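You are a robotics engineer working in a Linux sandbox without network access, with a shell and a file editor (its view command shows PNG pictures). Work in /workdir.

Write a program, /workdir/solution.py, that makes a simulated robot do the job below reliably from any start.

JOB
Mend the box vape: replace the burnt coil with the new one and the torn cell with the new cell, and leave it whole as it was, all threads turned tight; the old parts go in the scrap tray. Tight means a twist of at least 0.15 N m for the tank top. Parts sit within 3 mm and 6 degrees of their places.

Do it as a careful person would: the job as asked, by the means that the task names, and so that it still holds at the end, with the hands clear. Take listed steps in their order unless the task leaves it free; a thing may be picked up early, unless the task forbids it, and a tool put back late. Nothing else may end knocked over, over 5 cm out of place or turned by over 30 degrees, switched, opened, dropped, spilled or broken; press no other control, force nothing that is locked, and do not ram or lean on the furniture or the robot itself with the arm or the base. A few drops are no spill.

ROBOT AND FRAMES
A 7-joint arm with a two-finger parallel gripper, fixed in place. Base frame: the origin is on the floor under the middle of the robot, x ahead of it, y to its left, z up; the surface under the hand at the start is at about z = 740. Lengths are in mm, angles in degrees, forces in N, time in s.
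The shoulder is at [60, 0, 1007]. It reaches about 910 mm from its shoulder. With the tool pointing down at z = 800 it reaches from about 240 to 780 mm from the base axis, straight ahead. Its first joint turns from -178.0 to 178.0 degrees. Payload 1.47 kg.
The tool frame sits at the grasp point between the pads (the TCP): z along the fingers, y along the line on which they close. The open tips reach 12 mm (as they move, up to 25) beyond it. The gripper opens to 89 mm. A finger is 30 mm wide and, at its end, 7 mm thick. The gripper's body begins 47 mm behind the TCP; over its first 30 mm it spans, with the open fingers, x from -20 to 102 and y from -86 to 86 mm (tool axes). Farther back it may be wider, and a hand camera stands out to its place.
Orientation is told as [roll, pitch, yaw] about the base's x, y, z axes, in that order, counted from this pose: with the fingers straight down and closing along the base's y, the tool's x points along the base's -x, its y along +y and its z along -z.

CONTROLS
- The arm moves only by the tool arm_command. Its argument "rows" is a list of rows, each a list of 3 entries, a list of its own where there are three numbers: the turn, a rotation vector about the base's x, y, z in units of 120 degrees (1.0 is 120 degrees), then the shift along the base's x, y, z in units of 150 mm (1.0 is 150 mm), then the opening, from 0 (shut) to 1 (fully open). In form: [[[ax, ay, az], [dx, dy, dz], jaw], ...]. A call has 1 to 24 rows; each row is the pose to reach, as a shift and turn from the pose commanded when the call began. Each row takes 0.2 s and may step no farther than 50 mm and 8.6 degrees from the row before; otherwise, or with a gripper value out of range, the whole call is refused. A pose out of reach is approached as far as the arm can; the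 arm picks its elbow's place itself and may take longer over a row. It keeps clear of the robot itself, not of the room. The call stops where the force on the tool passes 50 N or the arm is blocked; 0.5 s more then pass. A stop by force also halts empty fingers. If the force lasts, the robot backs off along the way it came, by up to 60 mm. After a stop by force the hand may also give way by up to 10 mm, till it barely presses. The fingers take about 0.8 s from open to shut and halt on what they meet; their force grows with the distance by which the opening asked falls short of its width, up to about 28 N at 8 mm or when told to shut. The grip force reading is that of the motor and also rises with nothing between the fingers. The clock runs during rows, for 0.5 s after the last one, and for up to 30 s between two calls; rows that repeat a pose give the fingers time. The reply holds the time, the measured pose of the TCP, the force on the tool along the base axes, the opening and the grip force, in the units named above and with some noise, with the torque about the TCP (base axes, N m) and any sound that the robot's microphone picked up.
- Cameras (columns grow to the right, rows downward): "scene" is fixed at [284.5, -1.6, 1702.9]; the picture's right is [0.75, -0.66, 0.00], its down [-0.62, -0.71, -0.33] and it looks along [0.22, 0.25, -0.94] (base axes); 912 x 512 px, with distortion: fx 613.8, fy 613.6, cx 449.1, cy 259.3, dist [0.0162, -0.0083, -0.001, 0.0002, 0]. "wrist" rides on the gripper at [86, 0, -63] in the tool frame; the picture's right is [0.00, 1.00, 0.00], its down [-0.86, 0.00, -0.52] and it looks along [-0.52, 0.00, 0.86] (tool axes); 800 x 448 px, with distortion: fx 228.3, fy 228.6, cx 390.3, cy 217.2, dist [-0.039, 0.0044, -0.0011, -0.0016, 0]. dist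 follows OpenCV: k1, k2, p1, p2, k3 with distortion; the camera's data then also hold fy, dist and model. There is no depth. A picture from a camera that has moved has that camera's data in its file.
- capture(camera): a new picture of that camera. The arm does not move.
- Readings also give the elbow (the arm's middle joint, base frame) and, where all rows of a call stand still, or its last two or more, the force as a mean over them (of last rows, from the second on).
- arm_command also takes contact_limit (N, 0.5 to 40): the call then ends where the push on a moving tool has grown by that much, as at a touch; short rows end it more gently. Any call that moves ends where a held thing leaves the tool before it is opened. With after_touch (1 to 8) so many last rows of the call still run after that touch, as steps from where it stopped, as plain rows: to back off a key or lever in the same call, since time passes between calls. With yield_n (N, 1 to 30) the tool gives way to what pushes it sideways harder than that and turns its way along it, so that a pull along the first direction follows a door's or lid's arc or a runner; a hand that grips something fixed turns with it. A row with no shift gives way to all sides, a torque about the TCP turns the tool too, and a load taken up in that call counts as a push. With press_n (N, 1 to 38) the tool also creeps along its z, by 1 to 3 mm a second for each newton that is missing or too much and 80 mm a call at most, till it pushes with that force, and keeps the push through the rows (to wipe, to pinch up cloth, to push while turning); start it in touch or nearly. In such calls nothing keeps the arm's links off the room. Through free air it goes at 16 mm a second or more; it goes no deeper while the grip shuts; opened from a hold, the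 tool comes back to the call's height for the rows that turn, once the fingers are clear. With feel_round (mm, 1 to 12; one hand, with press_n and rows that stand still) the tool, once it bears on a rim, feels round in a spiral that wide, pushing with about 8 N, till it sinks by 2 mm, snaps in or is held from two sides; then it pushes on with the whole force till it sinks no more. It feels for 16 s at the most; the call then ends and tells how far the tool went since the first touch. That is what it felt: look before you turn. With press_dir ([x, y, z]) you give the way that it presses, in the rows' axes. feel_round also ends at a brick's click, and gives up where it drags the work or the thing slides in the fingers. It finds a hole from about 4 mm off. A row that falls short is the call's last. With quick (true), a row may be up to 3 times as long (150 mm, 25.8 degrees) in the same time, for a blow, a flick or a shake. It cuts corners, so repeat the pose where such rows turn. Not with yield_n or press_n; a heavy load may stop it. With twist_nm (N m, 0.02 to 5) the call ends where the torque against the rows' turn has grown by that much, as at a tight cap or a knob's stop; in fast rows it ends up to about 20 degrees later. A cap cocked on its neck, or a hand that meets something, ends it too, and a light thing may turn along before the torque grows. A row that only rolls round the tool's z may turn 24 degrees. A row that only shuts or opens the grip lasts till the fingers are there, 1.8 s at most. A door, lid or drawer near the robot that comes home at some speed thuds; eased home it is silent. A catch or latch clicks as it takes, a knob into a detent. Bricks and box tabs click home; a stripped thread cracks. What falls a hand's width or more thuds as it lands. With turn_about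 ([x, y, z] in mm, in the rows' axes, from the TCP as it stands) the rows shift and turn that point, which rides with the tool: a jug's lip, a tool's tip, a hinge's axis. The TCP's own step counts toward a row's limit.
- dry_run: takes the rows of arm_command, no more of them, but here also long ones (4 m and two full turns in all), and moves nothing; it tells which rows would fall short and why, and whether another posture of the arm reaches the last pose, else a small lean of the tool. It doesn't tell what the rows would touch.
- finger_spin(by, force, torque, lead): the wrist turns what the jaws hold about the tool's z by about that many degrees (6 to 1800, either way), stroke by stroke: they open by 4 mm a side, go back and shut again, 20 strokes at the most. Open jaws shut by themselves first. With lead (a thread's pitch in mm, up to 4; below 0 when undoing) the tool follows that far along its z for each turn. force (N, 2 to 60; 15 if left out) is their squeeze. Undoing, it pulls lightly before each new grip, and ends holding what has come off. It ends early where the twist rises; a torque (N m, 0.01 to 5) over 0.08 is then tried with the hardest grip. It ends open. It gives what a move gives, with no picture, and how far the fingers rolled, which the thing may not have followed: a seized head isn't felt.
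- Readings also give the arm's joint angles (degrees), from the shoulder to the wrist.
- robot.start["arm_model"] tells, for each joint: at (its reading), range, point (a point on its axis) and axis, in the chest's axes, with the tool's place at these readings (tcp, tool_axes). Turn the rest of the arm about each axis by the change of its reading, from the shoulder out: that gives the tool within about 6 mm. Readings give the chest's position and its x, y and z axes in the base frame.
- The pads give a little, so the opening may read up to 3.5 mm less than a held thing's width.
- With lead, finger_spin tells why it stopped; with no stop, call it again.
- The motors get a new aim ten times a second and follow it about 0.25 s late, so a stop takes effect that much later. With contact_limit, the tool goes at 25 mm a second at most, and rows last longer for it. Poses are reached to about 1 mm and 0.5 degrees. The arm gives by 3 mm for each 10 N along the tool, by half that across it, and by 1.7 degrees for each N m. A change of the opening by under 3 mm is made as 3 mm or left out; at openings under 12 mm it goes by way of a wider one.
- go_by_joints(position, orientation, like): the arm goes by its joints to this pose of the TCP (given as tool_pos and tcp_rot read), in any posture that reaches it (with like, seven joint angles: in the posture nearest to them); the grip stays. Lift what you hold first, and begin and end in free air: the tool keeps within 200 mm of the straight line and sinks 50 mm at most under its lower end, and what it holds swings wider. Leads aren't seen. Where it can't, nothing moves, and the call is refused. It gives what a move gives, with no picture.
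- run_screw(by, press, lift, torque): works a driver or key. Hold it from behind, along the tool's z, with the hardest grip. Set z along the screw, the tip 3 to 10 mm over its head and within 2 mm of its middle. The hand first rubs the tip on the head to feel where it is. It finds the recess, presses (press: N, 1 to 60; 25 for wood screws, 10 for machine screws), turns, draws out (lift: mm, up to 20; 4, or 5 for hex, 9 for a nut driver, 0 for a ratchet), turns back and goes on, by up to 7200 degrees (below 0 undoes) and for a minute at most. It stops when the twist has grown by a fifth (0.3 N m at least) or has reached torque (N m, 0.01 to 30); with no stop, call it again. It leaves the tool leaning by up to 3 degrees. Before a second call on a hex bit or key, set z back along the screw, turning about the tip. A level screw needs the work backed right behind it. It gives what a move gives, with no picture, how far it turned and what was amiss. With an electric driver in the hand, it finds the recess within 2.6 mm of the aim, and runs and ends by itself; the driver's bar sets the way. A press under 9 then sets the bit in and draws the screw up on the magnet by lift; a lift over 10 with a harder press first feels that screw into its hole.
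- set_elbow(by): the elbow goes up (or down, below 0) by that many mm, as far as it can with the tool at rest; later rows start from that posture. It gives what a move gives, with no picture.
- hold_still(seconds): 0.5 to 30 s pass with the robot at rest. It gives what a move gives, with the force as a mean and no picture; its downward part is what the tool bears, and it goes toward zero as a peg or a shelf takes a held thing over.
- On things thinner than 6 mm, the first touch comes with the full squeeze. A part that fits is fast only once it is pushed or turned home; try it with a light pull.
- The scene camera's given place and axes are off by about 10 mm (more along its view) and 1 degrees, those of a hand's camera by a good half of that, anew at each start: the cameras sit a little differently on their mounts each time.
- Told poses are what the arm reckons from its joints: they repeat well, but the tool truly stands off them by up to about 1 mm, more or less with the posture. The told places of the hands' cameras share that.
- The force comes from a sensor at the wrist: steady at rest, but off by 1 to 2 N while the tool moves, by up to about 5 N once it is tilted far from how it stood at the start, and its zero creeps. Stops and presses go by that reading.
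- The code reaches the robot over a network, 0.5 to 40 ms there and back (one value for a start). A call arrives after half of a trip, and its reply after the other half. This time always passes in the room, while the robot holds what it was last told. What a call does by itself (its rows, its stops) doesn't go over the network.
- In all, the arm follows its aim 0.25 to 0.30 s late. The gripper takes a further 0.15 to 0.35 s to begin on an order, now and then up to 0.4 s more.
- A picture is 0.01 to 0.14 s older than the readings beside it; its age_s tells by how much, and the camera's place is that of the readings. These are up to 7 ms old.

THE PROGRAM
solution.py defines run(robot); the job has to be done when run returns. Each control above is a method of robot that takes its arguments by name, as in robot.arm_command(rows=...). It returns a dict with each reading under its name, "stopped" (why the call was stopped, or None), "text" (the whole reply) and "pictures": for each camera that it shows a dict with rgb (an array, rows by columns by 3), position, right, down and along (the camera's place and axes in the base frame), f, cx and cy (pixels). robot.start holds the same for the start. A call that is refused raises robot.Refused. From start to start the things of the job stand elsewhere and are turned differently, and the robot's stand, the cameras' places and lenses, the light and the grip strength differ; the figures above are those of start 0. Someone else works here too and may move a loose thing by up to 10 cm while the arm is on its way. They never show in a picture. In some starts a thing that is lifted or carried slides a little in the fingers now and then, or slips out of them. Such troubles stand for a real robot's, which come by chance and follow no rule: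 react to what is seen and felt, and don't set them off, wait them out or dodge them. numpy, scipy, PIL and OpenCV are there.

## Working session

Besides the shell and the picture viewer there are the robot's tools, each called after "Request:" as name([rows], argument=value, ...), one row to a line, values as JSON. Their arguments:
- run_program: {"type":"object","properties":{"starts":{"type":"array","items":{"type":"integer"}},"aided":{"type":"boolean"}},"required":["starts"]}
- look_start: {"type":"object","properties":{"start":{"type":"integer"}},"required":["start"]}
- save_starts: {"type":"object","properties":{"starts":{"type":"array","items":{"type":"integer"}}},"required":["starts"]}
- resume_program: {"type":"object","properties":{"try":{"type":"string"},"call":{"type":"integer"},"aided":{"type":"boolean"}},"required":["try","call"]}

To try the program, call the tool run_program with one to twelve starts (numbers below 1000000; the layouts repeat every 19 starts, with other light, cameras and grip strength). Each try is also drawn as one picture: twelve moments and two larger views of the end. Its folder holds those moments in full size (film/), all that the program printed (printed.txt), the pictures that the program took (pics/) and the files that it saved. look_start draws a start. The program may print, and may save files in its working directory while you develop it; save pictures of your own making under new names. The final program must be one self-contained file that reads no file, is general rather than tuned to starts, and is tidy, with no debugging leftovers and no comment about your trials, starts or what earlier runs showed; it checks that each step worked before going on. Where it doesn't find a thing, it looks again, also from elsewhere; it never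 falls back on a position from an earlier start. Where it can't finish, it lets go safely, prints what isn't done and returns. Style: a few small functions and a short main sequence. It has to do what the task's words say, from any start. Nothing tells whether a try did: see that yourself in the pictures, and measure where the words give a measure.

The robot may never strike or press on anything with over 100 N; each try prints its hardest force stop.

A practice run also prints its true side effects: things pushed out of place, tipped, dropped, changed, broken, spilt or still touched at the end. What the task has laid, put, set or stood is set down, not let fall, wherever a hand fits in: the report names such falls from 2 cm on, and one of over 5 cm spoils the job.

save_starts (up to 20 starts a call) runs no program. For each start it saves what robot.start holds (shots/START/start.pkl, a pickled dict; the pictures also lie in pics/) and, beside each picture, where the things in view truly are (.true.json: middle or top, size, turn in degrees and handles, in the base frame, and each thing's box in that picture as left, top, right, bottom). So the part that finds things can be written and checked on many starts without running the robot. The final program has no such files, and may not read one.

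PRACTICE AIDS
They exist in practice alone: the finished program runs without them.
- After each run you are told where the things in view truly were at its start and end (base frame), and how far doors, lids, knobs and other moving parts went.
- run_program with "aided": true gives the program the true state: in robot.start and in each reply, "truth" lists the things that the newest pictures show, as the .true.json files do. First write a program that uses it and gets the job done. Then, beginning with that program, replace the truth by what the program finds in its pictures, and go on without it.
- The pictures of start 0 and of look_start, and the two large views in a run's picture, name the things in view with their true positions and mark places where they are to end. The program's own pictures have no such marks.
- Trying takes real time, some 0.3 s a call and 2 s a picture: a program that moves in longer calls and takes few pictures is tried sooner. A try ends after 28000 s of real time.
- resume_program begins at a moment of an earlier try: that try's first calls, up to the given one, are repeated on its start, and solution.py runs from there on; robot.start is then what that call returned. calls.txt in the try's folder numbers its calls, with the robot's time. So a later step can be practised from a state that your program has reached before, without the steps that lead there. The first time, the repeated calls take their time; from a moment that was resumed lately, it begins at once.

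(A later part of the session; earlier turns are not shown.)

```bash
cd /workdir/dev && wc -l p1_vision.py p2_job.py && cat p2_job.py
```

```text
  436 p1_vision.py
  598 p2_job.py
 1034 total


# ---------------------------------------------------------------------------- the arm
# A stance is the TCP's x, y, z and the hand's roll, tilt (which raises the camera) and yaw.

RISE = np.array([0, 0, 1.0, 0, 0, 0])
SPIN = np.array([0, 0, 0, 0, 0, 1.0])
SHOULDER = np.array([60, 0, 1007])
WIDE_OPEN = 88.8
PLAY = 14  # how much wider than a part the fingers open
HIGH = 1060
TIP = 25  # how far the fingertips reach beyond the TCP
LEAN = -19  # the tilt at which a lying part is taken; a quarter turn from there stands it up

Load = namedtuple("Load", "part middle axis")  # a held part, in the tool's axes


class Slip(Trouble):
    """The held part has left the fingers."""


class OutOfReach(Trouble):
    """The arm fell short of where it was sent."""


def tool_axes(stance):
    return Rotation.from_euler("xyz", stance[..., 3:], degrees=True).as_matrix() * [-1, 1, -1]


def wound(yaw, place):
    """The yaw as the wrist counts it: its range is a full turn from the bearing of the place on."""
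    return bearing(place) + (yaw - bearing(place)) % 360


def in_reach(stances):
    along = tool_axes(stances)[..., 2]
    wrist = stances[:, :3] - 247 * along - SHOULDER
    stretch = np.hypot((wrist * along).sum(1), np.linalg.norm(np.cross(wrist, along), axis=1) - 76)
    twist = abs(stances[:, 5] - bearing(stances) - 180)
    # Tilted far, the hand has to point sideways, or the wrist would come down on the table.
    return (stretch > 250) & (stretch < 635) & np.where(stances[:, 4] > 40, abs(twist - 78) < 25, twist < 156)


class Arm:
    """The arm, its latest readings and what it holds."""

    def __init__(self, robot):
        self.robot, self.state = robot, robot.start
        self.opening, self.load = WIDE_OPEN, None

    @property
    def stance(self):
        place, (roll, tilt, yaw) = self.reading("tool_pos"), self.state["tcp_rot"]
        return np.r_[place, roll, tilt, wound(yaw, place)]

    def reading(self, name):
        return np.array(self.state[name], float)

    def heard(self, sound):
        return any(line.startswith("heard") and sound in line for line in self.state["text"].splitlines())

    def go(self, *way, mm=20, deg=7.5, rest=0, **options):
        """Move through the stances at so many mm and degrees a row; tells whether a stop ended the move."""
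        start = self.stance
        way = np.array([start, *way])
        steps = np.linalg.norm(np.diff(way, axis=0).reshape(-1, 2, 3), axis=2)
        marks = np.r_[0, np.cumsum((steps / [mm, deg]).max(1) + 1e-6)]
        way = interpolate.interp1d(marks, way, axis=0)(np.linspace(0, marks[-1], int(marks[-1]) + 2)[1:])
        for batch in np.array_split(way, np.ceil(len(way) / min(22, 170 // deg))):
            turns = Rotation.from_matrix(tool_axes(batch) @ tool_axes(start).T).as_rotvec(degrees=True)
            rows = [[list(turn / 120), list(shift / 150), self.opening / WIDE_OPEN]
                    for turn, shift in zip(turns, batch[:, :3] - start[:3])]
            self.state = self.robot.arm_command(rows=rows + rows[-1:] * rest, **options)
            start, stopped = batch[-1], self.state["stopped"]
            if self.load and (self.state["grip_width"] < 5 or "left the tool" in (stopped or "")):
                self.load = None
                raise Slip("a part slipped from the fingers")
            if stopped and not options:
                raise Trouble("the arm was stopped on its way")
            if stopped:
                return True
            if "out of reach" in self.state["text"]:
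                raise OutOfReach("the arm did not get where it was sent")
        return False

    def swing_to(self, place, twist):
        """Go high over a place by the joints, into the arm's plain posture."""
        side = bearing(place)
        with suppress(OutOfReach):
            self.shift(RISE * max(HIGH - self.stance[2], 0))
        self.state = self.robot.go_by_joints(position=list(at(place, HIGH)), orientation=[0, 0, side + twist],
                                             like=[side, 10, 0, 100, 0, 70, 180 - twist])

    def contorted(self):
        joints = self.reading("joint angles")
        return abs(joints[2]) > 75 or joints[5] < 0

    def shift(self, by, **options):
        return self.go(self.stance + by, **options)

    def touch(self, height):
        """Go down gently to a height; tells whether something was met."""
        return self.shift(RISE * (height - self.stance[2]), mm=2.5, contact_limit=2.5)

    def grip(self, opening):
        self.opening, self.load = opening, None
        self.shift(0, rest=1)

    def open_round(self, part):
        self.grip(2 * part.radius + PLAY)

    def release(self):
        self.grip(self.state["grip_width"] + PLAY)

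    def seize(self, part, pose):
        """Shut the fingers on a part, by its flanks or its ends; tells whether they hold it."""
        opening, axes = self.opening, tool_axes(self.stance)
        self.grip(0)
        if abs(self.state["grip_width"] + PLAY - opening) > 2.5:
            self.grip(opening)
            return False
        axis = axis_of(pose) @ axes
        axis[1] *= abs(axis[1]) > 0.7
        self.load = Load(part, (pose[:3] - self.stance[:3]) @ axes * [1, 0, 1], unit(axis))
        return True

    def outline(self, stances):
        """Points of the hand and its load at each stance."""
        half = (self.state["grip_width"] if self.load else self.opening) / 2
        points = [block((-15, 15), (-half - 7, half + 7), (13, TIP), step=8),
                  block((-15, 15), (-half - 15, half + 15), (-15, 13), step=14),
                  block((-20, 20), (-half - 45, half + 45), (-47, -15), step=16),
                  block((-20, 102), (-65, 65), (-77, -47), step=16),
                  block((-45, 105), (-65, 65), (-300, -77), step=30)]
        if self.load:
            part, middle, axis = self.load
            side = unit(np.cross(axis, [1, 1, 1]))
            points += [middle + part.edges[:, 0] @ [np.cross(side, axis), side, axis]]
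        return stances[:, None, :3] + np.vstack(points) @ tool_axes(stances).transpose(0, 2, 1)


def grasps(part, pose, by_ends):
    """Stances for taking hold of a loose part, and the cost of each in further handling."""
    floor = pose[2] - part.below(pose[4])
    if abs(pose[4]) == 90:
        best, tip = (0 if pose[4] > 0 else LEAN), at(pose, floor + part.bite)
        yaws = [(bearing(pose) + twist, 0) for twist in range(30, 331, 10)]
    elif by_ends:
        best, tip, yaws = 0, at(pose, floor), [(pose[3] + 90, 170), (pose[3] - 90, 170)]
    else:
        best = LEAN + np.clip(pose[4], 0, 30)
        tip = at(pose[:3] + axis_of(pose) * max(16 - part.height / 2, part.height / 20), floor)
        yaws = [(pose[3] + 180, 0), (pose[3], 150)]
    stances, costs = [], []
    for tilt, extra in ((best, 0), (0, 150), (15, 160), (30, 170)):
        lowest = floor + 1.2 + 15 * abs(np.sin(np.radians(tilt)))
        for yaw, cost in yaws:
            stance = np.r_[tip[:2], max(tip[2], lowest), 0, tilt, wound(yaw, tip)]
            stances.append(stance - np.r_[TIP * tool_axes(stance)[:, 2], 0, 0, 0])
            costs.append(max(cost, extra) + extra / 10)
    return np.array(stances), np.array(costs)


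def righting_tilt(load):
    """The tilt at which the held part stands upright, or else comes closest to that by quarter turns."""
    upright = np.degrees(np.arctan2(load.axis[0], -load.axis[2]))
    tilts = (upright + np.array([0, -90, 90, 180]) + 180) % 360 - 180
    return tilts[np.argmax((tilts > -32) & (tilts < 76))]


# ---------------------------------------------------------------------------- the job

LOOK_HEIGHT = 930
MARGIN = 12  # kept under the hand and its load on the way
OUT_OF_REACH = 1e6  # as a cost
PITCH = 0.75  # of the tank top's thread, which takes three turns
STROKE = 300
TIGHT = 0.28
PROBES = [np.r_[0.65 * np.sqrt(turn) * heading(137.5 * turn), 0, 0, 0] for turn in range(25)]  # a spiral


class Job:
    """What is known of the vape and the table, and the steps of the work."""

    def __init__(self, robot):
        self.robot, self.arm = robot, Arm(robot)
        self.mount, self.vape, self.map, self.views = np.zeros(6), None, None, []
        self.fitted = {TOP: -3 * PITCH, GLASS: 0, OLD_COIL: 0, CAP: -1, OLD_CELL: 0}  # how far over its seat each is
        self.last_seen, self.blocked = {}, []

    # ---- looking

    def look(self, camera="wrist"):
        return View(self.robot.capture(camera=camera)["pictures"][camera], self.mount * (camera == "wrist"))

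    def look_round(self, near):
        """Take views from all sides of a place, or as close to it as the hand may go; returns their centre."""
        allowed = self.map.grid[~self.map.wide & (abs(apart(self.map.grid, 0 * UP) - 545) < 140)]
        centre = allowed[apart(allowed, near).argmin()]
        turns = list(zip(bearing(centre) + np.arange(36, 360, 72), (25, -25, 0, 25, -25)))
        self.views = []
        for yaw, aside in turns[::1 if self.arm.stance[5] < turns[2][0] else -1]:
            stance = np.r_[at(centre + aside * heading(yaw + 90), LOOK_HEIGHT), 0, 0, yaw]
            self.travel(self.raised(stance[None])[0])
            if not self.arm.load and self.arm.opening != WIDE_OPEN:
                self.arm.grip(WIDE_OPEN)
            self.views.append(self.look())
        return centre

    def survey(self, near):
        centre = self.look_round(near)
        self.map.update(self.views, centre)

    def locate(self):
        """Find the vape, and by it how the hand's camera sits on its mount."""
        guesses = [sight_stand(self.look("scene"), 0 * UP, 840), *(560 * heading(np.array([0, 35, -35, 70, -70])))]
        for guess in (guess for guess in guesses if guess is not None):
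            self.arm.swing_to(0.9 * guess, 50)
            stand = sight_stand(self.look(), guess, 260)
            if stand is not None:
                self.map = Map(stand)
                centre = self.look_round(stand)
                vape, mount, score = fit_vape(self.views, stand)
                if score > 0.35:
                    self.vape, self.mount = vape, mount
                    return self.map.update(self.views, centre)
        raise Trouble("the vape was not found")

    def find(self, part):
        """The pose of a loose part. Looks where it was last seen, then all round the vape."""
        checked = self.stand(0)
        for other in self.last_seen.keys() - {part}:
            checked |= self.map.covered(other.outline(self.last_seen[other]), other.radius)
        ring = at(self.vape, 0) + 230 * heading(self.vape[2] + np.array([180, 240, 300, 0, 120, 60]))
        for centre in [self.last_seen.get(part, self.vape), *ring]:
            for _ in range(3):
                self.survey(centre)
                filled = ~(self.map.bare | self.map.tray_floor | self.map.wide)
                close = self.map.covered([centre], 16) | filled & self.map.covered([centre], 50)
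                pose, score = search(self.views, part, self.map.places(close & ~checked))
                if part in self.last_seen and part.sure / 2 < score < part.sure:  # it may have fallen against something
                    pose, score = refine(self.views, part, pose, leaning=True)
                    score *= 1.2
                if score > part.sure:
                    self.last_seen[part] = pose
                    return pose
                checked |= self.map.covered([centre], 35)
                centre, score = search(self.views, part, self.map.places(filled & self.map.covered([centre], 350) & ~checked))
                if score < part.sure / 2:
                    break
        raise Trouble(f"the {part.name} was not found")

    # ---- getting about

    def stand(self, box):
        """The squares that one of the stand's boxes covers."""
        local = abs((self.map.grid - at(self.vape, 0)) @ about_z(self.vape[2]))
        return (local[..., :2] < np.add(STAND_BOXES[box][:2], 3)).all(-1)

    def heights(self, without=None):
        """The map's heights, with the vape as it now is and the parts that were set down."""
        heights = self.map.heights.copy()
        for part, pose in self.last_seen.items():
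            under = self.map.covered(part.outline(pose), part.radius + (9 if part is without else 2))
            heights[under] = 0 if part is without else np.maximum(heights[under], 2 * part.below(pose[4]) + TRAY_FLOOR)
        if self.vape is not None:
            heights[self.stand(0)], heights[self.stand(2)] = 30, 93
            for part in self.fitted:
                under = self.map.covered([self.over(part, 0)], 18)
                heights[under] = np.maximum(heights[under], part.seat + part.height - TABLE)
        return heights

    def clearance(self, stances, floor=-40, without=None):
        """How far the hand and its load stay over the things, whose flanks count as steep slopes."""
        heights = self.heights(without)
        ground = cv2.dilate(np.where(heights > 0, heights, floor).clip(floor), np.ones((3, 3)))
        for _ in range(15):
            ground = np.maximum(ground, cv2.dilate(ground, np.ones((3, 3))) - 4 * SQUARE)
        points = self.arm.outline(stances)
        return (points[..., 2] - TABLE - self.map.read(ground, points)).min(1)

    def raised(self, stances):
        """The stances, lifted where needed. An empty hand also stays over any part that is not on the map."""
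        lack = MARGIN - self.clearance(stances, floor=TRAY_FLOOR if self.arm.load else 65)
        return stances + RISE * np.maximum(lack, 0)[:, None]

    def travel(self, goal):
        """Go over whatever stands between and gently down to a stance; tells whether nothing was in the way."""
        for _ in range(3):
            corners = np.repeat([self.arm.stance, goal], 2, 0)
            corners[1:3, 4] = np.minimum(corners[1:3, 4], 20)  # the hand turns only while it is nearly upright
            way = self.raised(np.linspace(corners[:-1], corners[1:], 50, axis=1).reshape(-1, 6))
            way[:, 2] = ndimage.maximum_filter1d(way[:, 2], 5)
            with suppress(OutOfReach):
                for leg in (way[:1], way):
                    if abs(leg[-1] - self.arm.stance).max() > 1:
                        self.arm.go(*leg, rest=1)
                if not self.arm.contorted():
                    break
            self.arm.swing_to(500 * heading(bearing(self.arm.stance)), np.clip(goal[5] - bearing(goal), 40, 320))
        else:
            raise Trouble("the arm did not get where it was sent")
        if self.arm.stance[2] > goal[2] + 1.5 and self.arm.touch(goal[2]):
            self.blocked.append(goal)
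            return False
        return True

    def choose(self, stances, costs, without=None):
        """The least cost and its stance, counting reach, room, the way there and what was in the way before."""
        room = np.minimum(self.clearance(stances, without=without), 30)
        costs = costs - 4 * room + 0.05 * abs(stances[:, 5] - self.arm.stance[5])
        costs += OUT_OF_REACH * ~(in_reach(stances) & in_reach(stances + 50 * RISE))
        for blocked in self.blocked:
            costs += 200 * (apart(stances, blocked) < 15) * (abs(stances - blocked)[:, 4:].max(1) < 15)
        return costs.min(), stances[costs.argmin()]

    def over(self, part, height):
        """The stance with the fingertips at a height over the part's seat, and the camera away from the tank."""
        place = at(self.vape, part.seat + height + TIP) + part.station * heading(self.vape[2])
        return np.r_[place, 0, 0, np.clip(wound(self.vape[2] + 180, place), bearing(place) + 30, bearing(place) + 330)]

    def seated(self, part, lift):
        """The pose of a part in the vape."""
        return np.r_[at(self.over(part, 0), part.seat + lift + part.height / 2), 0, 90]

    # ---- loose parts

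    def grasp_for(self, part, pose):
        """Open the fingers for the best grasp of a loose part; returns its stance."""
        options = []
        for by_ends in [False] if abs(pose[4]) == 90 else [False, True]:
            self.arm.opening = (part.height if by_ends else 2 * part.radius) + PLAY
            options.append((*self.choose(*grasps(part, pose, by_ends), without=part), self.arm.opening))
        cost, stance, opening = min(options, key=lambda option: option[0])
        if cost > OUT_OF_REACH / 2:
            raise Trouble(f"the {part.name} is out of reach")
        self.arm.grip(opening)
        return stance

    def pick(self, part):
        """Take hold of a part that stands or lies loose, after a look from close by; tells whether that worked."""
        pose = self.find(part)
        for agreement in (0.997, 0.997, 0.9):
            stance = self.grasp_for(part, pose)
            hover = stance + RISE * (pose[2] + part.below(-pose[4]) + 10 - self.arm.outline(stance[None])[..., 2].min())
            if not self.travel(hover):
                return False
            seen, score = refine_either_way([self.look()], part, pose)
            if score < 0.8 * part.sure:
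                return False
            if apart(seen, pose) < 5 and axis_of(seen) @ axis_of(pose) > agreement:
                self.arm.go(hover + np.r_[seen[:3] - pose[:3], 0, 0, 0])
                return self.close_on(part, np.r_[seen[:3], pose[3:]], stance[2])
            pose = self.last_seen[part] = seen
        return False

    def close_on(self, part, pose, height):
        """Go down round a loose part and seize it; tells whether that worked."""
        hover = self.arm.stance
        self.arm.touch(height)
        if self.arm.stance[2] > height + 3 or not self.arm.seize(part, pose):
            self.blocked.append(hover)
            self.arm.go(hover, mm=8)
            return False
        del self.last_seen[part]
        self.map.heights[self.map.covered(part.outline(pose), part.radius + 9)] = 0
        return True

    def spot_for(self, load, scrap):
        """The stance for setting the load down: in the tray as it is, or on the table and as upright as can be."""
        room = within((self.map.tray_floor if scrap else self.map.bare) & (self.heights() == 0))[::4, ::4]
        spots = self.map.grid[::4, ::4][room > 0] + UP * TRAY_FLOOR * scrap
        costs = 8 * np.maximum(55 - room[room > 0], 0) + apart(spots, self.vape) + 0.5 * apart(spots, self.arm.stance)
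        costs += 3 * np.maximum(apart(spots, 0 * UP) - 650, 0)
        tilt = self.arm.stance[4] if scrap else righting_tilt(load)
        best = np.repeat(np.argsort(costs)[:150], 15)
        stances = np.zeros((len(best), 6))
        stances[:, 4], stances[:, 5] = tilt, bearing(spots[best]) + np.resize(np.arange(40, 321, 20), len(best))
        stances[:, :3] = spots[best] - tool_axes(stances) @ load.middle
        stances[:, 2] += spots[0, 2] - self.arm.outline(stances[:1])[..., 2].min()
        # A part that lies with its top toward the robot cannot be stood up.
        inward = -(tool_axes(stances) @ load.axis * heading(bearing(stances))).sum(1)
        return self.choose(stances, costs[best] + 200 * (inward > 0.5))[1]

    def put(self, part):
        """Set the held part down: an old one in the scrap tray, any other on a free spot."""
        load, scrap = self.arm.load, part in (OLD_COIL, OLD_CELL)
        for last_try in (False, True):
            stance = self.spot_for(load, scrap)
            down = not self.travel(stance + 20 * RISE) or self.arm.touch(stance[2] - 8)
            if down and abs(self.arm.stance[2] - stance[2]) < (10 if last_try else 3 + stance[4] / 20):
                break
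            self.survey(stance)
        else:
            raise Trouble(f"there is no place for the {part.name}")
        middle, axis = np.array([load.middle, load.axis]) @ tool_axes(stance).T
        self.last_seen[part] = np.r_[stance[:3] + middle, bearing(axis), np.degrees(np.arcsin(axis[2]))]
        self.arm.release()
        self.arm.shift(RISE * (part.height + 10), mm=10)
        return True

    # ---- parts in the vape

    def feel(self, part):
        """How far over its seat the part stands in the vape, or None if it is not there."""
        home = self.over(part, part.height)
        self.travel(home + RISE * (part.depth + 8))
        self.arm.grip(0)
        touched = self.arm.touch(home[2] - 4)
        lift = self.arm.stance[2] - home[2]
        self.arm.shift(RISE * 12)
        return lift if touched else None

    def take(self, part, lift):
        """Take a part out of the vape, where it stands so far over its seat; tells whether that worked."""
        self.survey(self.vape)
        self.arm.open_round(part)
        stance, hover = self.over(part, part.bite + lift), self.over(part, part.height + lift + 10)
        if not self.travel(hover) or self.arm.touch(stance[2]) or not self.arm.seize(part, self.seated(part, lift)):
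            self.arm.go(hover, mm=8)
            return False
        if part is TOP:
            self.unscrew(lift)
        if part is CAP and part in self.fitted:
            self.pop()
        self.fitted.pop(part, None)
        self.arm.go(np.r_[self.over(part, part.bite + part.depth + 5)[:5], self.arm.stance[5]], mm=8)
        return True

    def seat(self, part):
        """Put the held part in its seat; tells whether it sits. If it cannot go in as it is held, it is set down."""
        load, home = self.arm.load, self.over(part, 0)
        home[:3] = self.seated(part, 0)[:3] - tool_axes(home) @ load.middle
        entry = home + RISE * (part.depth + 5)
        if load.axis[2] < -0.998 and self.travel(entry):
            for probe in PROBES:
                self.arm.go(entry + probe, mm=8)
                if not self.arm.touch(home[2] - 8):
                    break
                if self.arm.stance[2] < home[2] + part.slack:
                    return self.leave(part)
                self.arm.shift(RISE * 3)
            self.arm.go(entry)
        self.put(part)
        return False

    def leave(self, part):
        """Let go of a part in the vape and feel whether it sits."""
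        self.arm.release()
        self.arm.go(self.over(part, part.height + 12), mm=10)
        self.fitted[part] = 0
        lift = self.feel(part)
        if lift is None or lift > 1.6:
            del self.fitted[part]
            self.last_seen[part] = self.seated(part, 0)
        return part in self.fitted

    # ---- the thread and the snap fit

    def regrip(self, twist, lift):
        """Take a new grip on the tank top, with the wrist so far along its range."""
        stance = self.over(TOP, TOP.bite + lift)
        stance[5] = bearing(stance) + twist
        self.arm.open_round(TOP)
        self.arm.shift(SPIN * (stance[5] - self.arm.stance[5]), deg=22)
        self.arm.go(stance)
        if not self.arm.seize(TOP, self.seated(TOP, lift)):
            raise Trouble("the tank top is not where it should be")

    def unscrew(self, lift):
        """Turn the tank top till a light pull no longer has the vape's weight on it."""
        rise = PITCH * STROKE / 360
        for _ in range(7):
            self.regrip(30, min(lift, 0))
            self.arm.shift(RISE * rise + SPIN * STROKE, deg=22)
            lift += rise
            if lift > 0:
                before = self.arm.stance
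                self.arm.shift(RISE * 4, mm=2, rest=1)
                if self.arm.reading("ft_force")[2] > -1.5:
                    return
                self.arm.go(before)
        raise Trouble("the tank top does not come off")

    def screw(self):
        """Turn the tank top down, slowly toward the end of its thread, and then tight."""
        sink = PITCH * STROKE / 360
        self.arm.open_round(TOP)
        self.arm.go(self.over(TOP, TOP.bite), mm=8)
        for stroke in range(7):
            self.regrip(330, max(-sink * stroke, -3 * PITCH))
            self.arm.shift(-RISE)
            pace = dict(deg=22, twist_nm=0.2) if stroke < 3 else dict(deg=4, twist_nm=0.12)
            if self.arm.shift(-RISE * sink - SPIN * STROKE, **pace):
                break
        self.regrip(120, -3 * PITCH)
        for _ in range(30):
            self.arm.shift(-2 * SPIN)
            if self.arm.reading("moment")[2] > TIGHT:
                self.arm.release()
                return self.arm.shift(RISE * 40, mm=10)
        raise Trouble("the tank top does not get tight")

    def pop(self):
        """Cant the cap so that the vape jams in its stand, and pull till the cap comes loose."""
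        arm, yaw = self.arm, self.arm.stance[5]
        side, axis = heading(yaw - 90), heading(yaw)
        force, moment = arm.reading("ft_force"), arm.reading("moment")
        arm.shift(RISE * 1.5)
        for _ in range(30):
            push = (force - arm.reading("ft_force")) @ side
            cant = (moment - arm.reading("moment")) @ axis + 0.015 * push
            if push > 7 and cant > 0.1:
                break
            arm.shift(np.r_[side * np.clip((8 - push) * 0.15, -1, 1), np.clip((0.3 - cant) * 1.5, -0.7, 0.7), 0, 0],
                      turn_about=[0, 0, -90])
        for _ in range(15):
            arm.shift(np.r_[-tool_axes(arm.stance)[:, 2], 0, 0, 0])
            if arm.heard("pop"):
                return arm.go(self.over(CAP, CAP.bite + 9), mm=2, deg=1)
        raise Trouble("the cell cap does not come off")

    def press(self):
        """Press the cap with the shut fingertips till it snaps home."""
        self.arm.touch(self.over(CAP, CAP.height - 4)[2])
        for _ in range(25):
            self.arm.shift(-1.5 * RISE)
            snapped = self.arm.heard("snap")
            if snapped or self.arm.reading("ft_force")[2] > 38:
                break
        self.arm.shift(RISE * 40, mm=4)
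        if not snapped:
            raise Trouble("the cell cap does not snap home")

    # ---- whole steps

    def grasp(self, part):
        """Take hold of a part, wherever it is; tells whether that worked."""
        lift = self.fitted.get(part)
        if lift is None and part in self.last_seen and apart(self.last_seen[part], self.over(part, 0)) < 30:
            lift = self.feel(part)
        if lift is None:
            return self.pick(part)
        self.last_seen.pop(part, None)
        return self.take(part, lift)

    def bring(self, part, deliver):
        """Grasp a part and deliver it, anew if it slips or has been moved."""
        for _ in range(10):
            try:
                if self.grasp(part) and deliver(part):
                    return
            except Slip:
                self.last_seen[part] = np.r_[self.arm.stance[:3], 0, 90]
        raise Trouble(f"the {part.name} could not be brought to its place")

    def check_scrap(self, part):
        if not self.map.read(self.map.tray, self.find(part)):
            self.bring(part, self.put)

    def let_go(self):
        """Set down what is held and lift the hand clear."""
        with suppress(Trouble, self.robot.Refused):
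            if self.arm.load and self.arm.load.part not in self.fitted:
                self.put(self.arm.load.part)
        with suppress(Trouble, self.robot.Refused):
            if self.arm.load:
                self.arm.touch(TABLE + TIP)
                self.arm.release()
            self.arm.shift(RISE * max(LOOK_HEIGHT - self.arm.stance[2], 0), mm=10)


def run(robot):
    job = Job(robot)
    steps = [
        ("find the vape", job.locate),
        ("unscrew the tank top", lambda: job.bring(TOP, job.put)),
        ("lift off the glass", lambda: job.bring(GLASS, job.put)),
        ("scrap the burnt coil", lambda: job.bring(OLD_COIL, job.put)),
        ("fit the new coil", lambda: job.bring(NEW_COIL, job.seat)),
        ("fit the glass", lambda: job.bring(GLASS, job.seat)),
        ("fit the tank top", lambda: job.bring(TOP, job.seat)),
        ("turn it tight", job.screw),
        ("pull off the cell cap", lambda: job.bring(CAP, job.put)),
        ("scrap the torn cell", lambda: job.bring(OLD_CELL, job.put)),
        ("fit the new cell", lambda: job.bring(NEW_CELL, job.seat)),
        ("fit the cell cap", lambda: job.bring(CAP, job.seat)),
        ("press it home", job.press),
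        ("check that the burnt coil is in the tray", lambda: job.check_scrap(OLD_COIL)),
        ("check that the torn cell is in the tray", lambda: job.check_scrap(OLD_CELL)),
    ]
    for done, (_, step) in enumerate(steps):
        try:
            step()
        except (Trouble, robot.Refused) as trouble:
            print(f"Stopped: {trouble}. Not done:", "; ".join(name for name, _ in steps[done:]))
            return job.let_go()
    print("The vape is mended and the old parts are in the scrap tray.")
```

```bash
cd /workdir/dev && cat p1_vision.py
```

```text
"""Mend the box vape: a new coil and a new cell go in, the old ones go to the scrap tray.

Lengths are in mm, angles in degrees, forces in N and torques in N m, in the base frame.
"""
from collections import namedtuple
from contextlib import suppress

import cv2
import numpy as np
from scipy import interpolate, ndimage, optimize
from scipy.spatial.transform import Rotation

TABLE = 740.0
UP = np.array([0.0, 0.0, 1.0])


class Trouble(Exception):
    """A step did not work."""


# ---------------------------------------------------------------------------- geometry

def heading(angle):
    angle = np.radians(angle)
    return np.stack([np.cos(angle), np.sin(angle), 0 * angle], -1)


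def bearing(vector):
    return np.degrees(np.arctan2(vector[..., 1], vector[..., 0]))


def unit(vector):
    return vector / (np.linalg.norm(vector, axis=-1, keepdims=True) + 1e-9)


def at(place, z):
    return np.array([place[0], place[1], z], float)


def apart(a, b):
    """Distance seen from above."""
    return np.hypot(a[..., 0] - b[..., 0], a[..., 1] - b[..., 1])


def about_z(angle):
    return Rotation.from_euler("z", angle, degrees=True).as_matrix()


def mean_of(values, counted):
    return (values * counted).sum(-1) / counted.sum(-1).clip(1)


def block(*spans, step):
    """Points that fill a box, given its span along each axis."""
    axes = [np.linspace(low, high, int(np.ceil((high - low) / step)) + 1) for low, high in spans]
    return np.stack(np.meshgrid(*axes, indexing="ij"), -1).reshape(-1, len(spans))


def climb(score, start, spread, samples=48, rounds=10):
    """The parameters near start with the best score, by a search that narrows round by round."""
    random = np.random.default_rng(0)
    best, spread = np.array(start, float), np.diag(spread)
    for _ in range(rounds):
        steps = random.normal(size=(samples // 2, len(best)))
        steps = np.vstack([steps, -steps])
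        good = steps[np.argsort(-score(best + steps @ spread.T))[:samples // 6]]
        best = best + spread @ good.mean(0)
        spread = spread @ np.linalg.cholesky(0.7 * good.T @ good / len(good) + 0.15 * np.eye(len(best)))
    return best


# ---------------------------------------------------------------------------- pictures

# Lightness, red-green and yellow-blue as logarithms relative to the table, and the spread of each.
PAINTS = {
    "table": ((-0.2, 0.0, 0.0), (0.7, 0.05, 0.045)),
    "shade": ((-0.3, 0.0, -0.01), (0.6, 0.08, 0.07)),
    "clear": ((-0.2, -0.01, 0.0), (0.4, 0.06, 0.06)),
    "white": ((0.35, 0.04, 0.09), (0.45, 0.07, 0.06)),
    "steel": ((-0.6, -0.02, -0.02), (0.8, 0.12, 0.12)),
    "black": ((-2.1, 0.0, 0.0), (0.6, 0.17, 0.17)),
    "gloss": ((-1.3, 0.0, 0.0), (0.9, 0.15, 0.15)),
    "hollow": ((-2.7, 0.0, 0.0), (0.35, 0.25, 0.25)),
    "burnt": ((-1.9, 0.45, 0.7), (0.5, 0.35, 0.7)),
    "red": ((-1.1, 0.65, 0.3), (0.7, 0.35, 0.3)),
    "pale red": ((-0.7, 0.32, 0.15), (0.6, 0.17, 0.2)),
    "pink": ((-0.55, 0.78, 0.4), (0.6, 0.25, 0.4)),
    "pale pink": ((0.0, 0.38, 0.1), (0.5, 0.18, 0.25)),
    "pale green": ((-0.2, -0.35, 0.2), (0.6, 0.18, 0.2)),
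    "green": ((-0.8, -0.8, 0.42), (0.6, 0.3, 0.25)),
    "blue": ((-0.7, -0.7, -0.95), (0.7, 0.35, 0.4)),
    "yellow": ((-0.2, 0.3, 1.45), (0.7, 0.2, 0.45)),
    "glare": ((0.2, 0.2, 0.95), (0.5, 0.12, 0.3)),
    "wood": ((-0.35, 0.4, 0.65), (0.6, 0.15, 0.2)),
}
BACKGROUND = ("shade", "yellow", "glare", "wood", "blue")


def blur(image, sigma):
    return cv2.GaussianBlur(image, (0, 0), sigma)


def likeness(tone, paint):
    """How much like a paint, or each like its own, the tones are, from 0 to 1."""
    middle, spread = np.float32([PAINTS[name] for name in np.atleast_1d(paint)]).swapaxes(0, 1)
    return np.exp(-0.5 * (((tone - middle) / spread) ** 2).sum(-1))


def look_up(image, pixels, outside=0):
    pixels = np.float32(pixels)
    count = pixels.size // 2
    rows = np.resize(pixels, (count // 1000 + 1, 1000, 2))
    values = cv2.remap(image, rows, None, cv2.INTER_LINEAR, borderValue=(outside,) * 3)
    return values.reshape(-1, *image.shape[2:])[:count].reshape(pixels.shape[:-1] + image.shape[2:])


class View:
    """A picture, with its edges, its tones and where it shows bare table."""

    def __init__(self, picture, mount=np.zeros(6)):
        self.lens = np.array([[picture["f"], 0, picture["cx"]], [0, picture["fy"], picture["cy"]], [0, 0, 1]])
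        self.told_place = np.array(picture["position"], float)
        self.told_axes = np.array([picture["right"], picture["down"], picture["along"]], float)
        self.remount(mount)
        rgb = np.float32(cv2.undistort(picture["rgb"], self.lens, np.array(picture["dist"])))

        down, right = np.gradient(blur(rgb, 0.7), axis=(0, 1))
        across, along, both = (right ** 2).sum(2), (down ** 2).sum(2), (right * down).sum(2)
        strongest = cv2.dilate(across + along, np.ones((3, 3))) + 4 * np.median(across + along) + 1
        self.edges = np.dstack([along - across, -2 * both]) / np.float32(strongest)[..., None]
        self.soft_edges = 2 * blur(self.edges, 2)

        tone = np.log(rgb + 8) @ np.float32([[1 / 3, 1, 0.5], [1 / 3, -1, 0.5], [1 / 3, 0, -1]])
        light, smooth = tone[..., 0], blur(tone, 1.5)
        calm = blur(np.abs(blur(light, 0.8) - blur(light, 2.5)), 1.5) < 0.012
        greys = smooth[calm & (light > 3.8) & (np.abs(smooth[..., 1:]).max(2) < 0.35)]
        table = np.median(greys[greys[:, 2] <= np.percentile(greys[:, 2], 55)], 0)
        self.tone = tone - table
        self.background = np.max([likeness(self.tone, paint) for paint in BACKGROUND], 0)
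        self.bare = np.float32(calm & (likeness(smooth - table, "table") > 0.4))

    def remount(self, mount):
        """Correct the camera's told pose by a shift and a turn in its own axes."""
        self.place = self.told_place + mount[:3] @ self.told_axes
        self.axes = Rotation.from_rotvec(mount[3:], degrees=True).as_matrix().T @ self.told_axes

    def pixels(self, points):
        rays = np.float32(points - self.place) @ np.float32(self.lens @ self.axes).T
        return rays[..., :2] / np.maximum(rays[..., 2:], 1)

    def frames(self, points):
        return (abs(2 * self.pixels(points) / self.bare.shape[::-1] - 1) < 0.97).all(-1)

    def shows(self, points, paint):
        return likeness(look_up(self.tone, self.pixels(points), outside=9), paint)

    def shows_table(self, points):
        return look_up(self.bare, self.pixels(points)) > 0.5

    def follows(self, points, tangents, soft=False):
        """How well the picture's edges run along the tangents, from -1 to 1."""
        pixels = self.pixels(points)
        u, v = np.moveaxis(self.pixels(points + tangents) - pixels, -1, 0)
        edges = look_up(self.soft_edges if soft else self.edges, pixels)
        return (edges[..., 0] * (u * u - v * v) + edges[..., 1] * 2 * u * v) / (u * u + v * v + 1e-6)


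# ---------------------------------------------------------------------------- the parts

def circle(radius, z, count):
    """Points on a level circle, each with its tangent."""
    angles = np.arange(count) * 360 / count
    return np.stack([radius * heading(angles) + z * UP, heading(angles + 90)], 1)


class Part:
    """A turned part. Heights count from its foot.

    profile and marks are (height, radius) of its corners and of the rings that show on it; paints are
    (height, radius, paint); slopes are those of its axis at rest. bite is where the fingertips
    hold it. In the vape it stands at station along the stand, with its foot at seat; it is free
    once lifted by depth, and on a rim it stands more than slack too high. From close by, it
    matches the views with a score over sure.
    """

    def __init__(self, name, profile, marks, paints, sure, bite, station, seat, depth, slack, slopes=(90, -90, 0)):
        self.name, self.sure, self.bite, self.slopes = name, sure, bite, slopes
        self.station, self.seat, self.depth, self.slack = station, seat, depth, slack
        self.heights, self.radii = np.array(profile, float).T
        self.height, self.radius = self.heights[-1], self.radii.max()
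        self.edges = self.wires(marks + profile, 0)
        self.halo = self.wires(profile, 4)[::2, 0]
        self.spots = np.vstack([circle(r, h - self.height / 2, 12)[:, 0] for h, r, _ in paints])
        self.paints = np.repeat([paint for _, _, paint in paints], 12)
        marked = np.arange(len(self.edges)) < len(self.edges) - len(self.wires(profile, 0))
        self.edges_seen = np.where(marked, *(self.in_sight(self.edges[:, 0], -0.4, start) for start in (2, -70)))
        self.halo_seen = self.in_sight(self.halo, 3, -70)
        self.spots_seen = self.in_sight(self.spots, 0.5, 1.5)

    def wires(self, rings, gap):
        """Points with tangents on the rings and the two flanks, a gap off the part. It is seen from +x."""
        middle, stretch = self.height / 2, 1 + 2 * gap / self.height
        edges = [circle(r + gap, (h - middle) * stretch, int(6 + 1.5 * r)) for h, r in rings]
        for h in np.arange(1, self.height, 2.5):
            radius = np.interp(h, self.heights, self.radii) + gap
            edges += [[[(0, side * radius, h - middle), UP]] for side in (-1, 1)]
        return np.concatenate(edges)

    def in_sight(self, points, gap, start):
        """From each elevation in steps of 10: whose line of sight, from start on, stays a gap off the part."""
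        sights = heading(np.arange(-90, 91, 10))[:, [0, 2, 1]]
        x, y, z = np.moveaxis(points[:, None] + sights[:, None, None] * np.arange(start, 70)[:, None], -1, 0)
        radii = np.interp(z + self.height / 2, self.heights, self.radii)
        return ~((np.hypot(x, y) < radii + gap) & (abs(z) < self.height / 2 + gap)).any(-1)

    def below(self, slope):
        """How far the part reaches below its middle."""
        slope = np.radians(slope)[..., None]
        return (self.radii * abs(np.cos(slope)) - (self.heights - self.height / 2) * np.sin(slope)).max(-1)

    def outline(self, pose):
        """Points along the part's axis, 4 mm apart."""
        return pose[:3] + block((-self.height / 2, self.height / 2), step=4) * axis_of(pose)

    def evidence(self, view, poses, soft):
        """How well one view shows the part's edges, its paints, and background all round it, at each pose."""
        sights, axes = unit(view.place - poses[:, :3]), axis_of(poses)
        sides = unit(np.cross(axes, sights))
        middles, frames = poses[:, None, :3], np.stack([np.cross(sides, axes), sides, axes], 1)
        row = np.round(np.degrees(np.arcsin((sights * axes).sum(1))) / 10).astype(int) + 9
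        some = slice(None, None, 3 if soft else 1)
        edges = view.follows(middles + self.edges[some, 0] @ frames, self.edges[some, 1] @ frames, soft)
        halo = look_up(view.background, view.pixels(middles + self.halo[some] @ frames))
        spots = view.shows(middles + self.spots[some] @ frames, self.paints[some])
        spots, seen = (each.reshape(len(poses), len(self.spots) // 12, -1) for each in (spots, self.spots_seen[row, some]))
        paints = np.exp(mean_of(np.log(mean_of(spots, seen) + 0.02), seen.any(2)))
        return mean_of(edges, self.edges_seen[row, some]).clip(0), paints, mean_of(halo, self.halo_seen[row, some])

    def match(self, views, poses, soft=False):
        """How well the views show the part at each pose (x, y, z of its middle, heading, slope)."""
        edges, paints, halo = np.swapaxes([self.evidence(view, poses, soft) for view in views], 0, 1)
        scores = np.sqrt(edges) * paints * halo
        # Some views have the part hidden, so only the better ones count.
        counted = np.maximum(np.ceil(0.6 * sum(view.frames(poses[:, :3]) for view in views)), min(len(views), 2))
        return (np.sort(scores, 0)[::-1] * (np.arange(len(views))[:, None] < counted)).sum(0) / counted


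def axis_of(pose):
    """The direction from a part's foot to its top."""
    slope = np.radians(pose[..., 4:])
    return heading(pose[..., 3]) * np.cos(slope) + UP * np.sin(slope)


COIL = dict(profile=[(0, 6.3), (22, 6.5), (24, 4)], marks=[(24, 4)], bite=10.5, station=-18, seat=825, depth=8, slack=2.5,
            slopes=(90, 0))
CELL = dict(profile=[(0, 9), (65, 9)], marks=[(65, 6.8), (65, 3.7)], sure=0.17,
            bite=51.5, station=18, seat=771, depth=49, slack=6)
OLD_COIL = Part("burnt coil", paints=[(0, 3, "burnt"), (8, 6.5, "burnt"), (18, 6.5, "burnt"), (24, 3, "burnt")],
                sure=0.22, **COIL)
NEW_COIL = Part("new coil", paints=[(0, 3, "steel"), (3, 6.5, "pale red"), (13.5, 6.5, "white"), (16.5, 6.5, "white"),
                                    (24, 2, "white")], sure=0.17, **COIL)
OLD_CELL, NEW_CELL = (Part(name, paints=[(0, 4, wrap), (5, 9, wrap), (25, 9, wrap), (42, 9, wrap), (65, 8, "pale " + wrap),
                                         (65, 5.3, "white")], **CELL)
                      for name, wrap in (("torn cell", "pink"), ("new cell", "green")))
TOP = Part("tank top", [(0, 9.3), (12, 9.3), (13, 6), (26.5, 6), (27, 15), (37, 15), (39.5, 13), (40, 8), (53.5, 6.4)],
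           [(40, 8)], [(6, 9.3, "steel"), (32, 15, "steel"), (44, 7.5, "black"), (50, 7, "black")],
           sure=0.2, bite=28, station=-18, seat=835.5, depth=25, slack=2.5, slopes=(90, 0, 12))
GLASS = Part("tank glass", [(0, 15), (30, 15)], [(0, 12), (30, 12), (30, 15)], 
             [(0, 4, "clear"), (8, 15, "clear"), (22, 15, "clear"), (30, 4, "clear"), (30, 10, "clear")],
             sure=0.4, bite=9, station=-18, seat=830, depth=19, slack=1.6, slopes=(90, 0))
CAP = Part("cell cap", [(0, 13), (7, 13), (7.5, 14), (18.5, 14), (21, 12.2)], [(0, 10)],
           [(0, 6, "hollow"), (4, 13, "black"), (15, 14, "black"), (21, 8, "gloss")],
           sure=0.3, bite=4, station=18, seat=821, depth=15, slack=5)


def refine(views, part, pose, leaning=False):
    """The pose near the given one and on the same floor that fits the views best, and its score."""
    def resting(poses):
        poses[..., 2] = floor + part.below(poses[..., 4])
        return poses

    floor = pose[2] - part.below(pose[4])
    spread = np.array([4, 4, 0, 30, 25] if leaning else [2.5, 2.5, 0, 0 if abs(pose[4]) == 90 else 12, 0])
    for soft, scale in ((True, 1), (False, 0.3)):
        pose = resting(climb(lambda poses: part.match(views, resting(poses), soft), pose, spread * scale))
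    return pose, part.match(views, pose[None])[0]


def refine_either_way(views, part, pose):
    """Like refine, but turns the part end for end where that fits clearly better."""
    found = refine(views, part, pose)
    if -pose[4] not in part.slopes:
        return found
    turned = refine(views, part, pose * [1, 1, 1, 1, -1] + [0, 0, 0, 180, 0])
    return turned if turned[1] > 1.1 * found[1] else found


def search(views, part, places):
    """The best pose of the part, standing, upside down or lying, at any of the places, and its score."""
    if not len(places):
        return None, 0
    rests = [(angle, slope) for slope in part.slopes for angle in range(0, 360, 360 if abs(slope) == 90 else 30)]
    poses = np.array([np.hstack([places + UP * part.below(slope), np.tile([angle, slope], (len(places), 1))])
                      for angle, slope in rests])
    scores = np.array([part.match(views, row, soft=True) for row in poses])
    found = []
    for _ in range(8):
        pose = poses[np.unravel_index(scores.argmax(), scores.shape)]
        found.append(refine(views, part, pose))
        scores[(axis_of(poses) @ axis_of(pose) > 0.8) & (apart(poses, pose) < 20) & (abs(poses[..., 2] - pose[2]) < 3)] = -1
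    return max(found, key=lambda result: result[1])


# ---------------------------------------------------------------------------- the vape in its stand

STAND_BOXES = [(46.1, 27.1, TABLE, 768.8), (67.9, 12, TABLE, 743.2), (35.7, 14.9, 768.8, 818.7)]
VAPE_ROUNDS = [(18, 13.9, 820, 838.4), (18, 12.2, 838, 841.3), (-18, 15.1, 820, 869.9), (-18, 7.9, 868, 872.5),
               (-18, 6.3, 872, 886.6), (-18, 2.8, 885, 886.6)]


def vape_edges(eye):
    """The edges of the stand and the whole vape that can be seen from a point, in the stand's axes."""
    edges = [circle(r, top, int(6 + 1.7 * r)) + [[x, 0, 0], [0, 0, 0]] for x, r, _, top in VAPE_ROUNDS]
    for length, width, z in [(a, b, top) for a, b, _, top in STAND_BOXES] + [(*STAND_BOXES[0][:2], TABLE)]:
        for side in (-1, 1):
            edges += [[[(x, side * width, z), (1, 0, 0)] for x in np.arange(3 - length, length - 2, 3.5)],
                      [[(side * length, y, z), (0, 1, 0)] for y in np.arange(3 - width, width - 2, 3.5)]]
    edges = np.concatenate(edges)
    x, y, z = (edges[:, :1] + unit(eye - edges[:, :1]) * np.arange(1.5, 150, 1.5)[:, None]).T
    solids = [((abs(x) < a - 0.3) & (abs(y) < b - 0.3), low, top) for a, b, low, top in STAND_BOXES]
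    solids += [(np.hypot(x - middle, y) < r - 0.3, low, top) for middle, r, low, top in VAPE_ROUNDS]
    return edges[~np.any([inside & (z > low) & (z < top - 0.3) for inside, low, top in solids], axis=(0, 1))]


def sight_stand(view, around, reach):
    """Roughly where one view shows the blue stand on bare table, or None."""
    size = int(reach / 2) + 1
    grid = block((-reach, reach), (-reach, reach), (765, 765), step=4).reshape(size, size, 3) + at(around, 0)
    blue, bare = view.shows(grid, "blue") > 0.3, view.shows_table(grid)
    amount = np.minimum(cv2.blur(np.float32(blue), (25, 25)), 0.2)
    score = amount * cv2.blur(np.float32(bare), (45, 45)) * (abs(apart(grid, 0 * UP) - 560) < 280)
    if score.max() < 0.02:
        return None
    return grid[blue & (apart(grid, grid.reshape(-1, 3)[score.argmax()]) < 90)].mean(0)


def fit_vape(views, around):
    """The vape's x, y and heading (tank to cell), the camera's mount, and the score of that fit."""
    grid = block((-100, 100), (-100, 100), (0, 0), step=2) + at(around, 0)
    blue = grid[sum(view.shows(grid + 755 * UP, "blue") > 0.1 for view in views) >= 2]
    if len(blue) < 50:
        return None, None, 0
    middle = blue.mean(0)
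    along = np.linalg.svd(blue - middle, full_matrices=False)[2][0]
    red = sum(view.shows(grid + 810 * UP, "red") for view in views) * (apart(grid, middle) < 45)
    angle = bearing(-along * np.sign(red @ (grid - middle) @ along))
    wires = [vape_edges((view.place - middle) @ about_z(angle)) for view in views]
    start, spread = np.r_[middle[:2], angle, np.zeros(6)], np.array([4, 4, 3, 5, 5, 5, 0.5, 0.5, 0.5])

    def score(steps, soft):
        fit, total = start + steps * spread, 0
        for view, edges in zip(views, wires):
            view.remount(fit[3:])
            edges = edges @ about_z(fit[2]).T
            total += view.follows(edges[:, 0] + at(fit, 0), edges[:, 1], soft).mean()
        return total / len(views) - 5e-4 * (steps[3:] ** 2).sum()

    steps = climb(lambda tries: np.array([score(each, True) for each in tries]), np.zeros(9), np.ones(9), 240, 15)
    for soft in (True, False):
        steps = optimize.fmin_bfgs(lambda each: -score(each, soft), steps, maxiter=60, disp=False, fprime=lambda each: np.array(
            [score(each - step, soft) - score(each + step, soft) for step in 0.03 * np.eye(9)]) / 0.06)
    fit = start + steps * spread
    return fit[:3], fit[3:], score(steps, False)


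# ---------------------------------------------------------------------------- the map

SQUARE = 4  # edge of a square of the map
TRAY_FLOOR = 4  # over the table


def within(mask):
    """How far each square lies inside the mask."""
    return ndimage.distance_transform_edt(mask) * SQUARE


def largest(mask):
    labels, _ = ndimage.label(mask)
    return (labels == np.bincount(labels[mask], minlength=1).argmax()) & mask


class Map:
    """The table round a place, seen from above: where it is bare, the tray, and how high things stand."""

    def __init__(self, middle):
        self.grid = block((-500, 500), (-500, 500), (TABLE, TABLE), step=SQUARE).reshape(251, 251, 3) + at(middle, 0)
        self.heights, self.wide = np.zeros((251, 251)), np.zeros((251, 251), bool)
        self.seen_from, self.layers = np.full((251, 251), np.inf), np.zeros((4, 251, 251), bool)

    def update(self, views, centre):
        """Take over what views from round a centre show, unless it is far off and was seen from closer."""
        def table(height):
            return np.any([view.shows_table(self.grid + height * UP) for view in views], 0)

        def share(height, *paints):
            return np.mean([np.any([view.shows(self.grid + height * UP, paint) > 0.15 for paint in paints], 0)
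                            for view in views], 0)

        distance = apart(self.grid, centre)
        fresh = distance < np.maximum(self.seen_from, 200)
        self.seen_from[fresh] = distance[fresh]
        self.layers[:, fresh] = np.array([
            table(0), (share(TRAY_FLOOR, "yellow") > 0) & (share(20, "yellow") > 0) & ~table(20),
            share(5, "wood", "blue") >= 0.5, table(40) | (share(40, "yellow", "wood") > 0)])[:, fresh]
        bare, yellow, low, short = self.layers
        self.bare, yellow = largest(bare), largest(yellow & ~bare)
        self.tray, self.tray_floor = ndimage.binary_fill_holes(yellow), within(yellow) > 8
        low = self.tray | low
        self.plates = cv2.blur(np.float32(low), (11, 11))
        # What is wide and of no known colour may be a leaning leaflet.
        inside = within(~self.bare & ~low)
        self.wide = within(inside < 30) < 34
        self.heights = np.where(within(short | self.bare) < 9, 70, 30).clip(1.4 * inside, 270)
        self.heights[self.bare | self.tray_floor] = 0

    def places(self, squares):
        """Where a part may rest on these squares: on the table, or on the tray or a plate."""
        return np.vstack([self.grid[squares & (self.plates < 0.7)], self.grid[squares & (self.plates > 0.2)] + TRAY_FLOOR * UP])

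    def read(self, layer, points):
        index = np.clip(np.round((points[..., :2] - self.grid[0, 0, :2]) / SQUARE).astype(int), 0, 250)
        return layer[index[..., 0], index[..., 1]]

    def covered(self, points, radius):
        """The squares within a radius of any of the points."""
        return np.any([apart(self.grid, point) < radius for point in points], 0)
```

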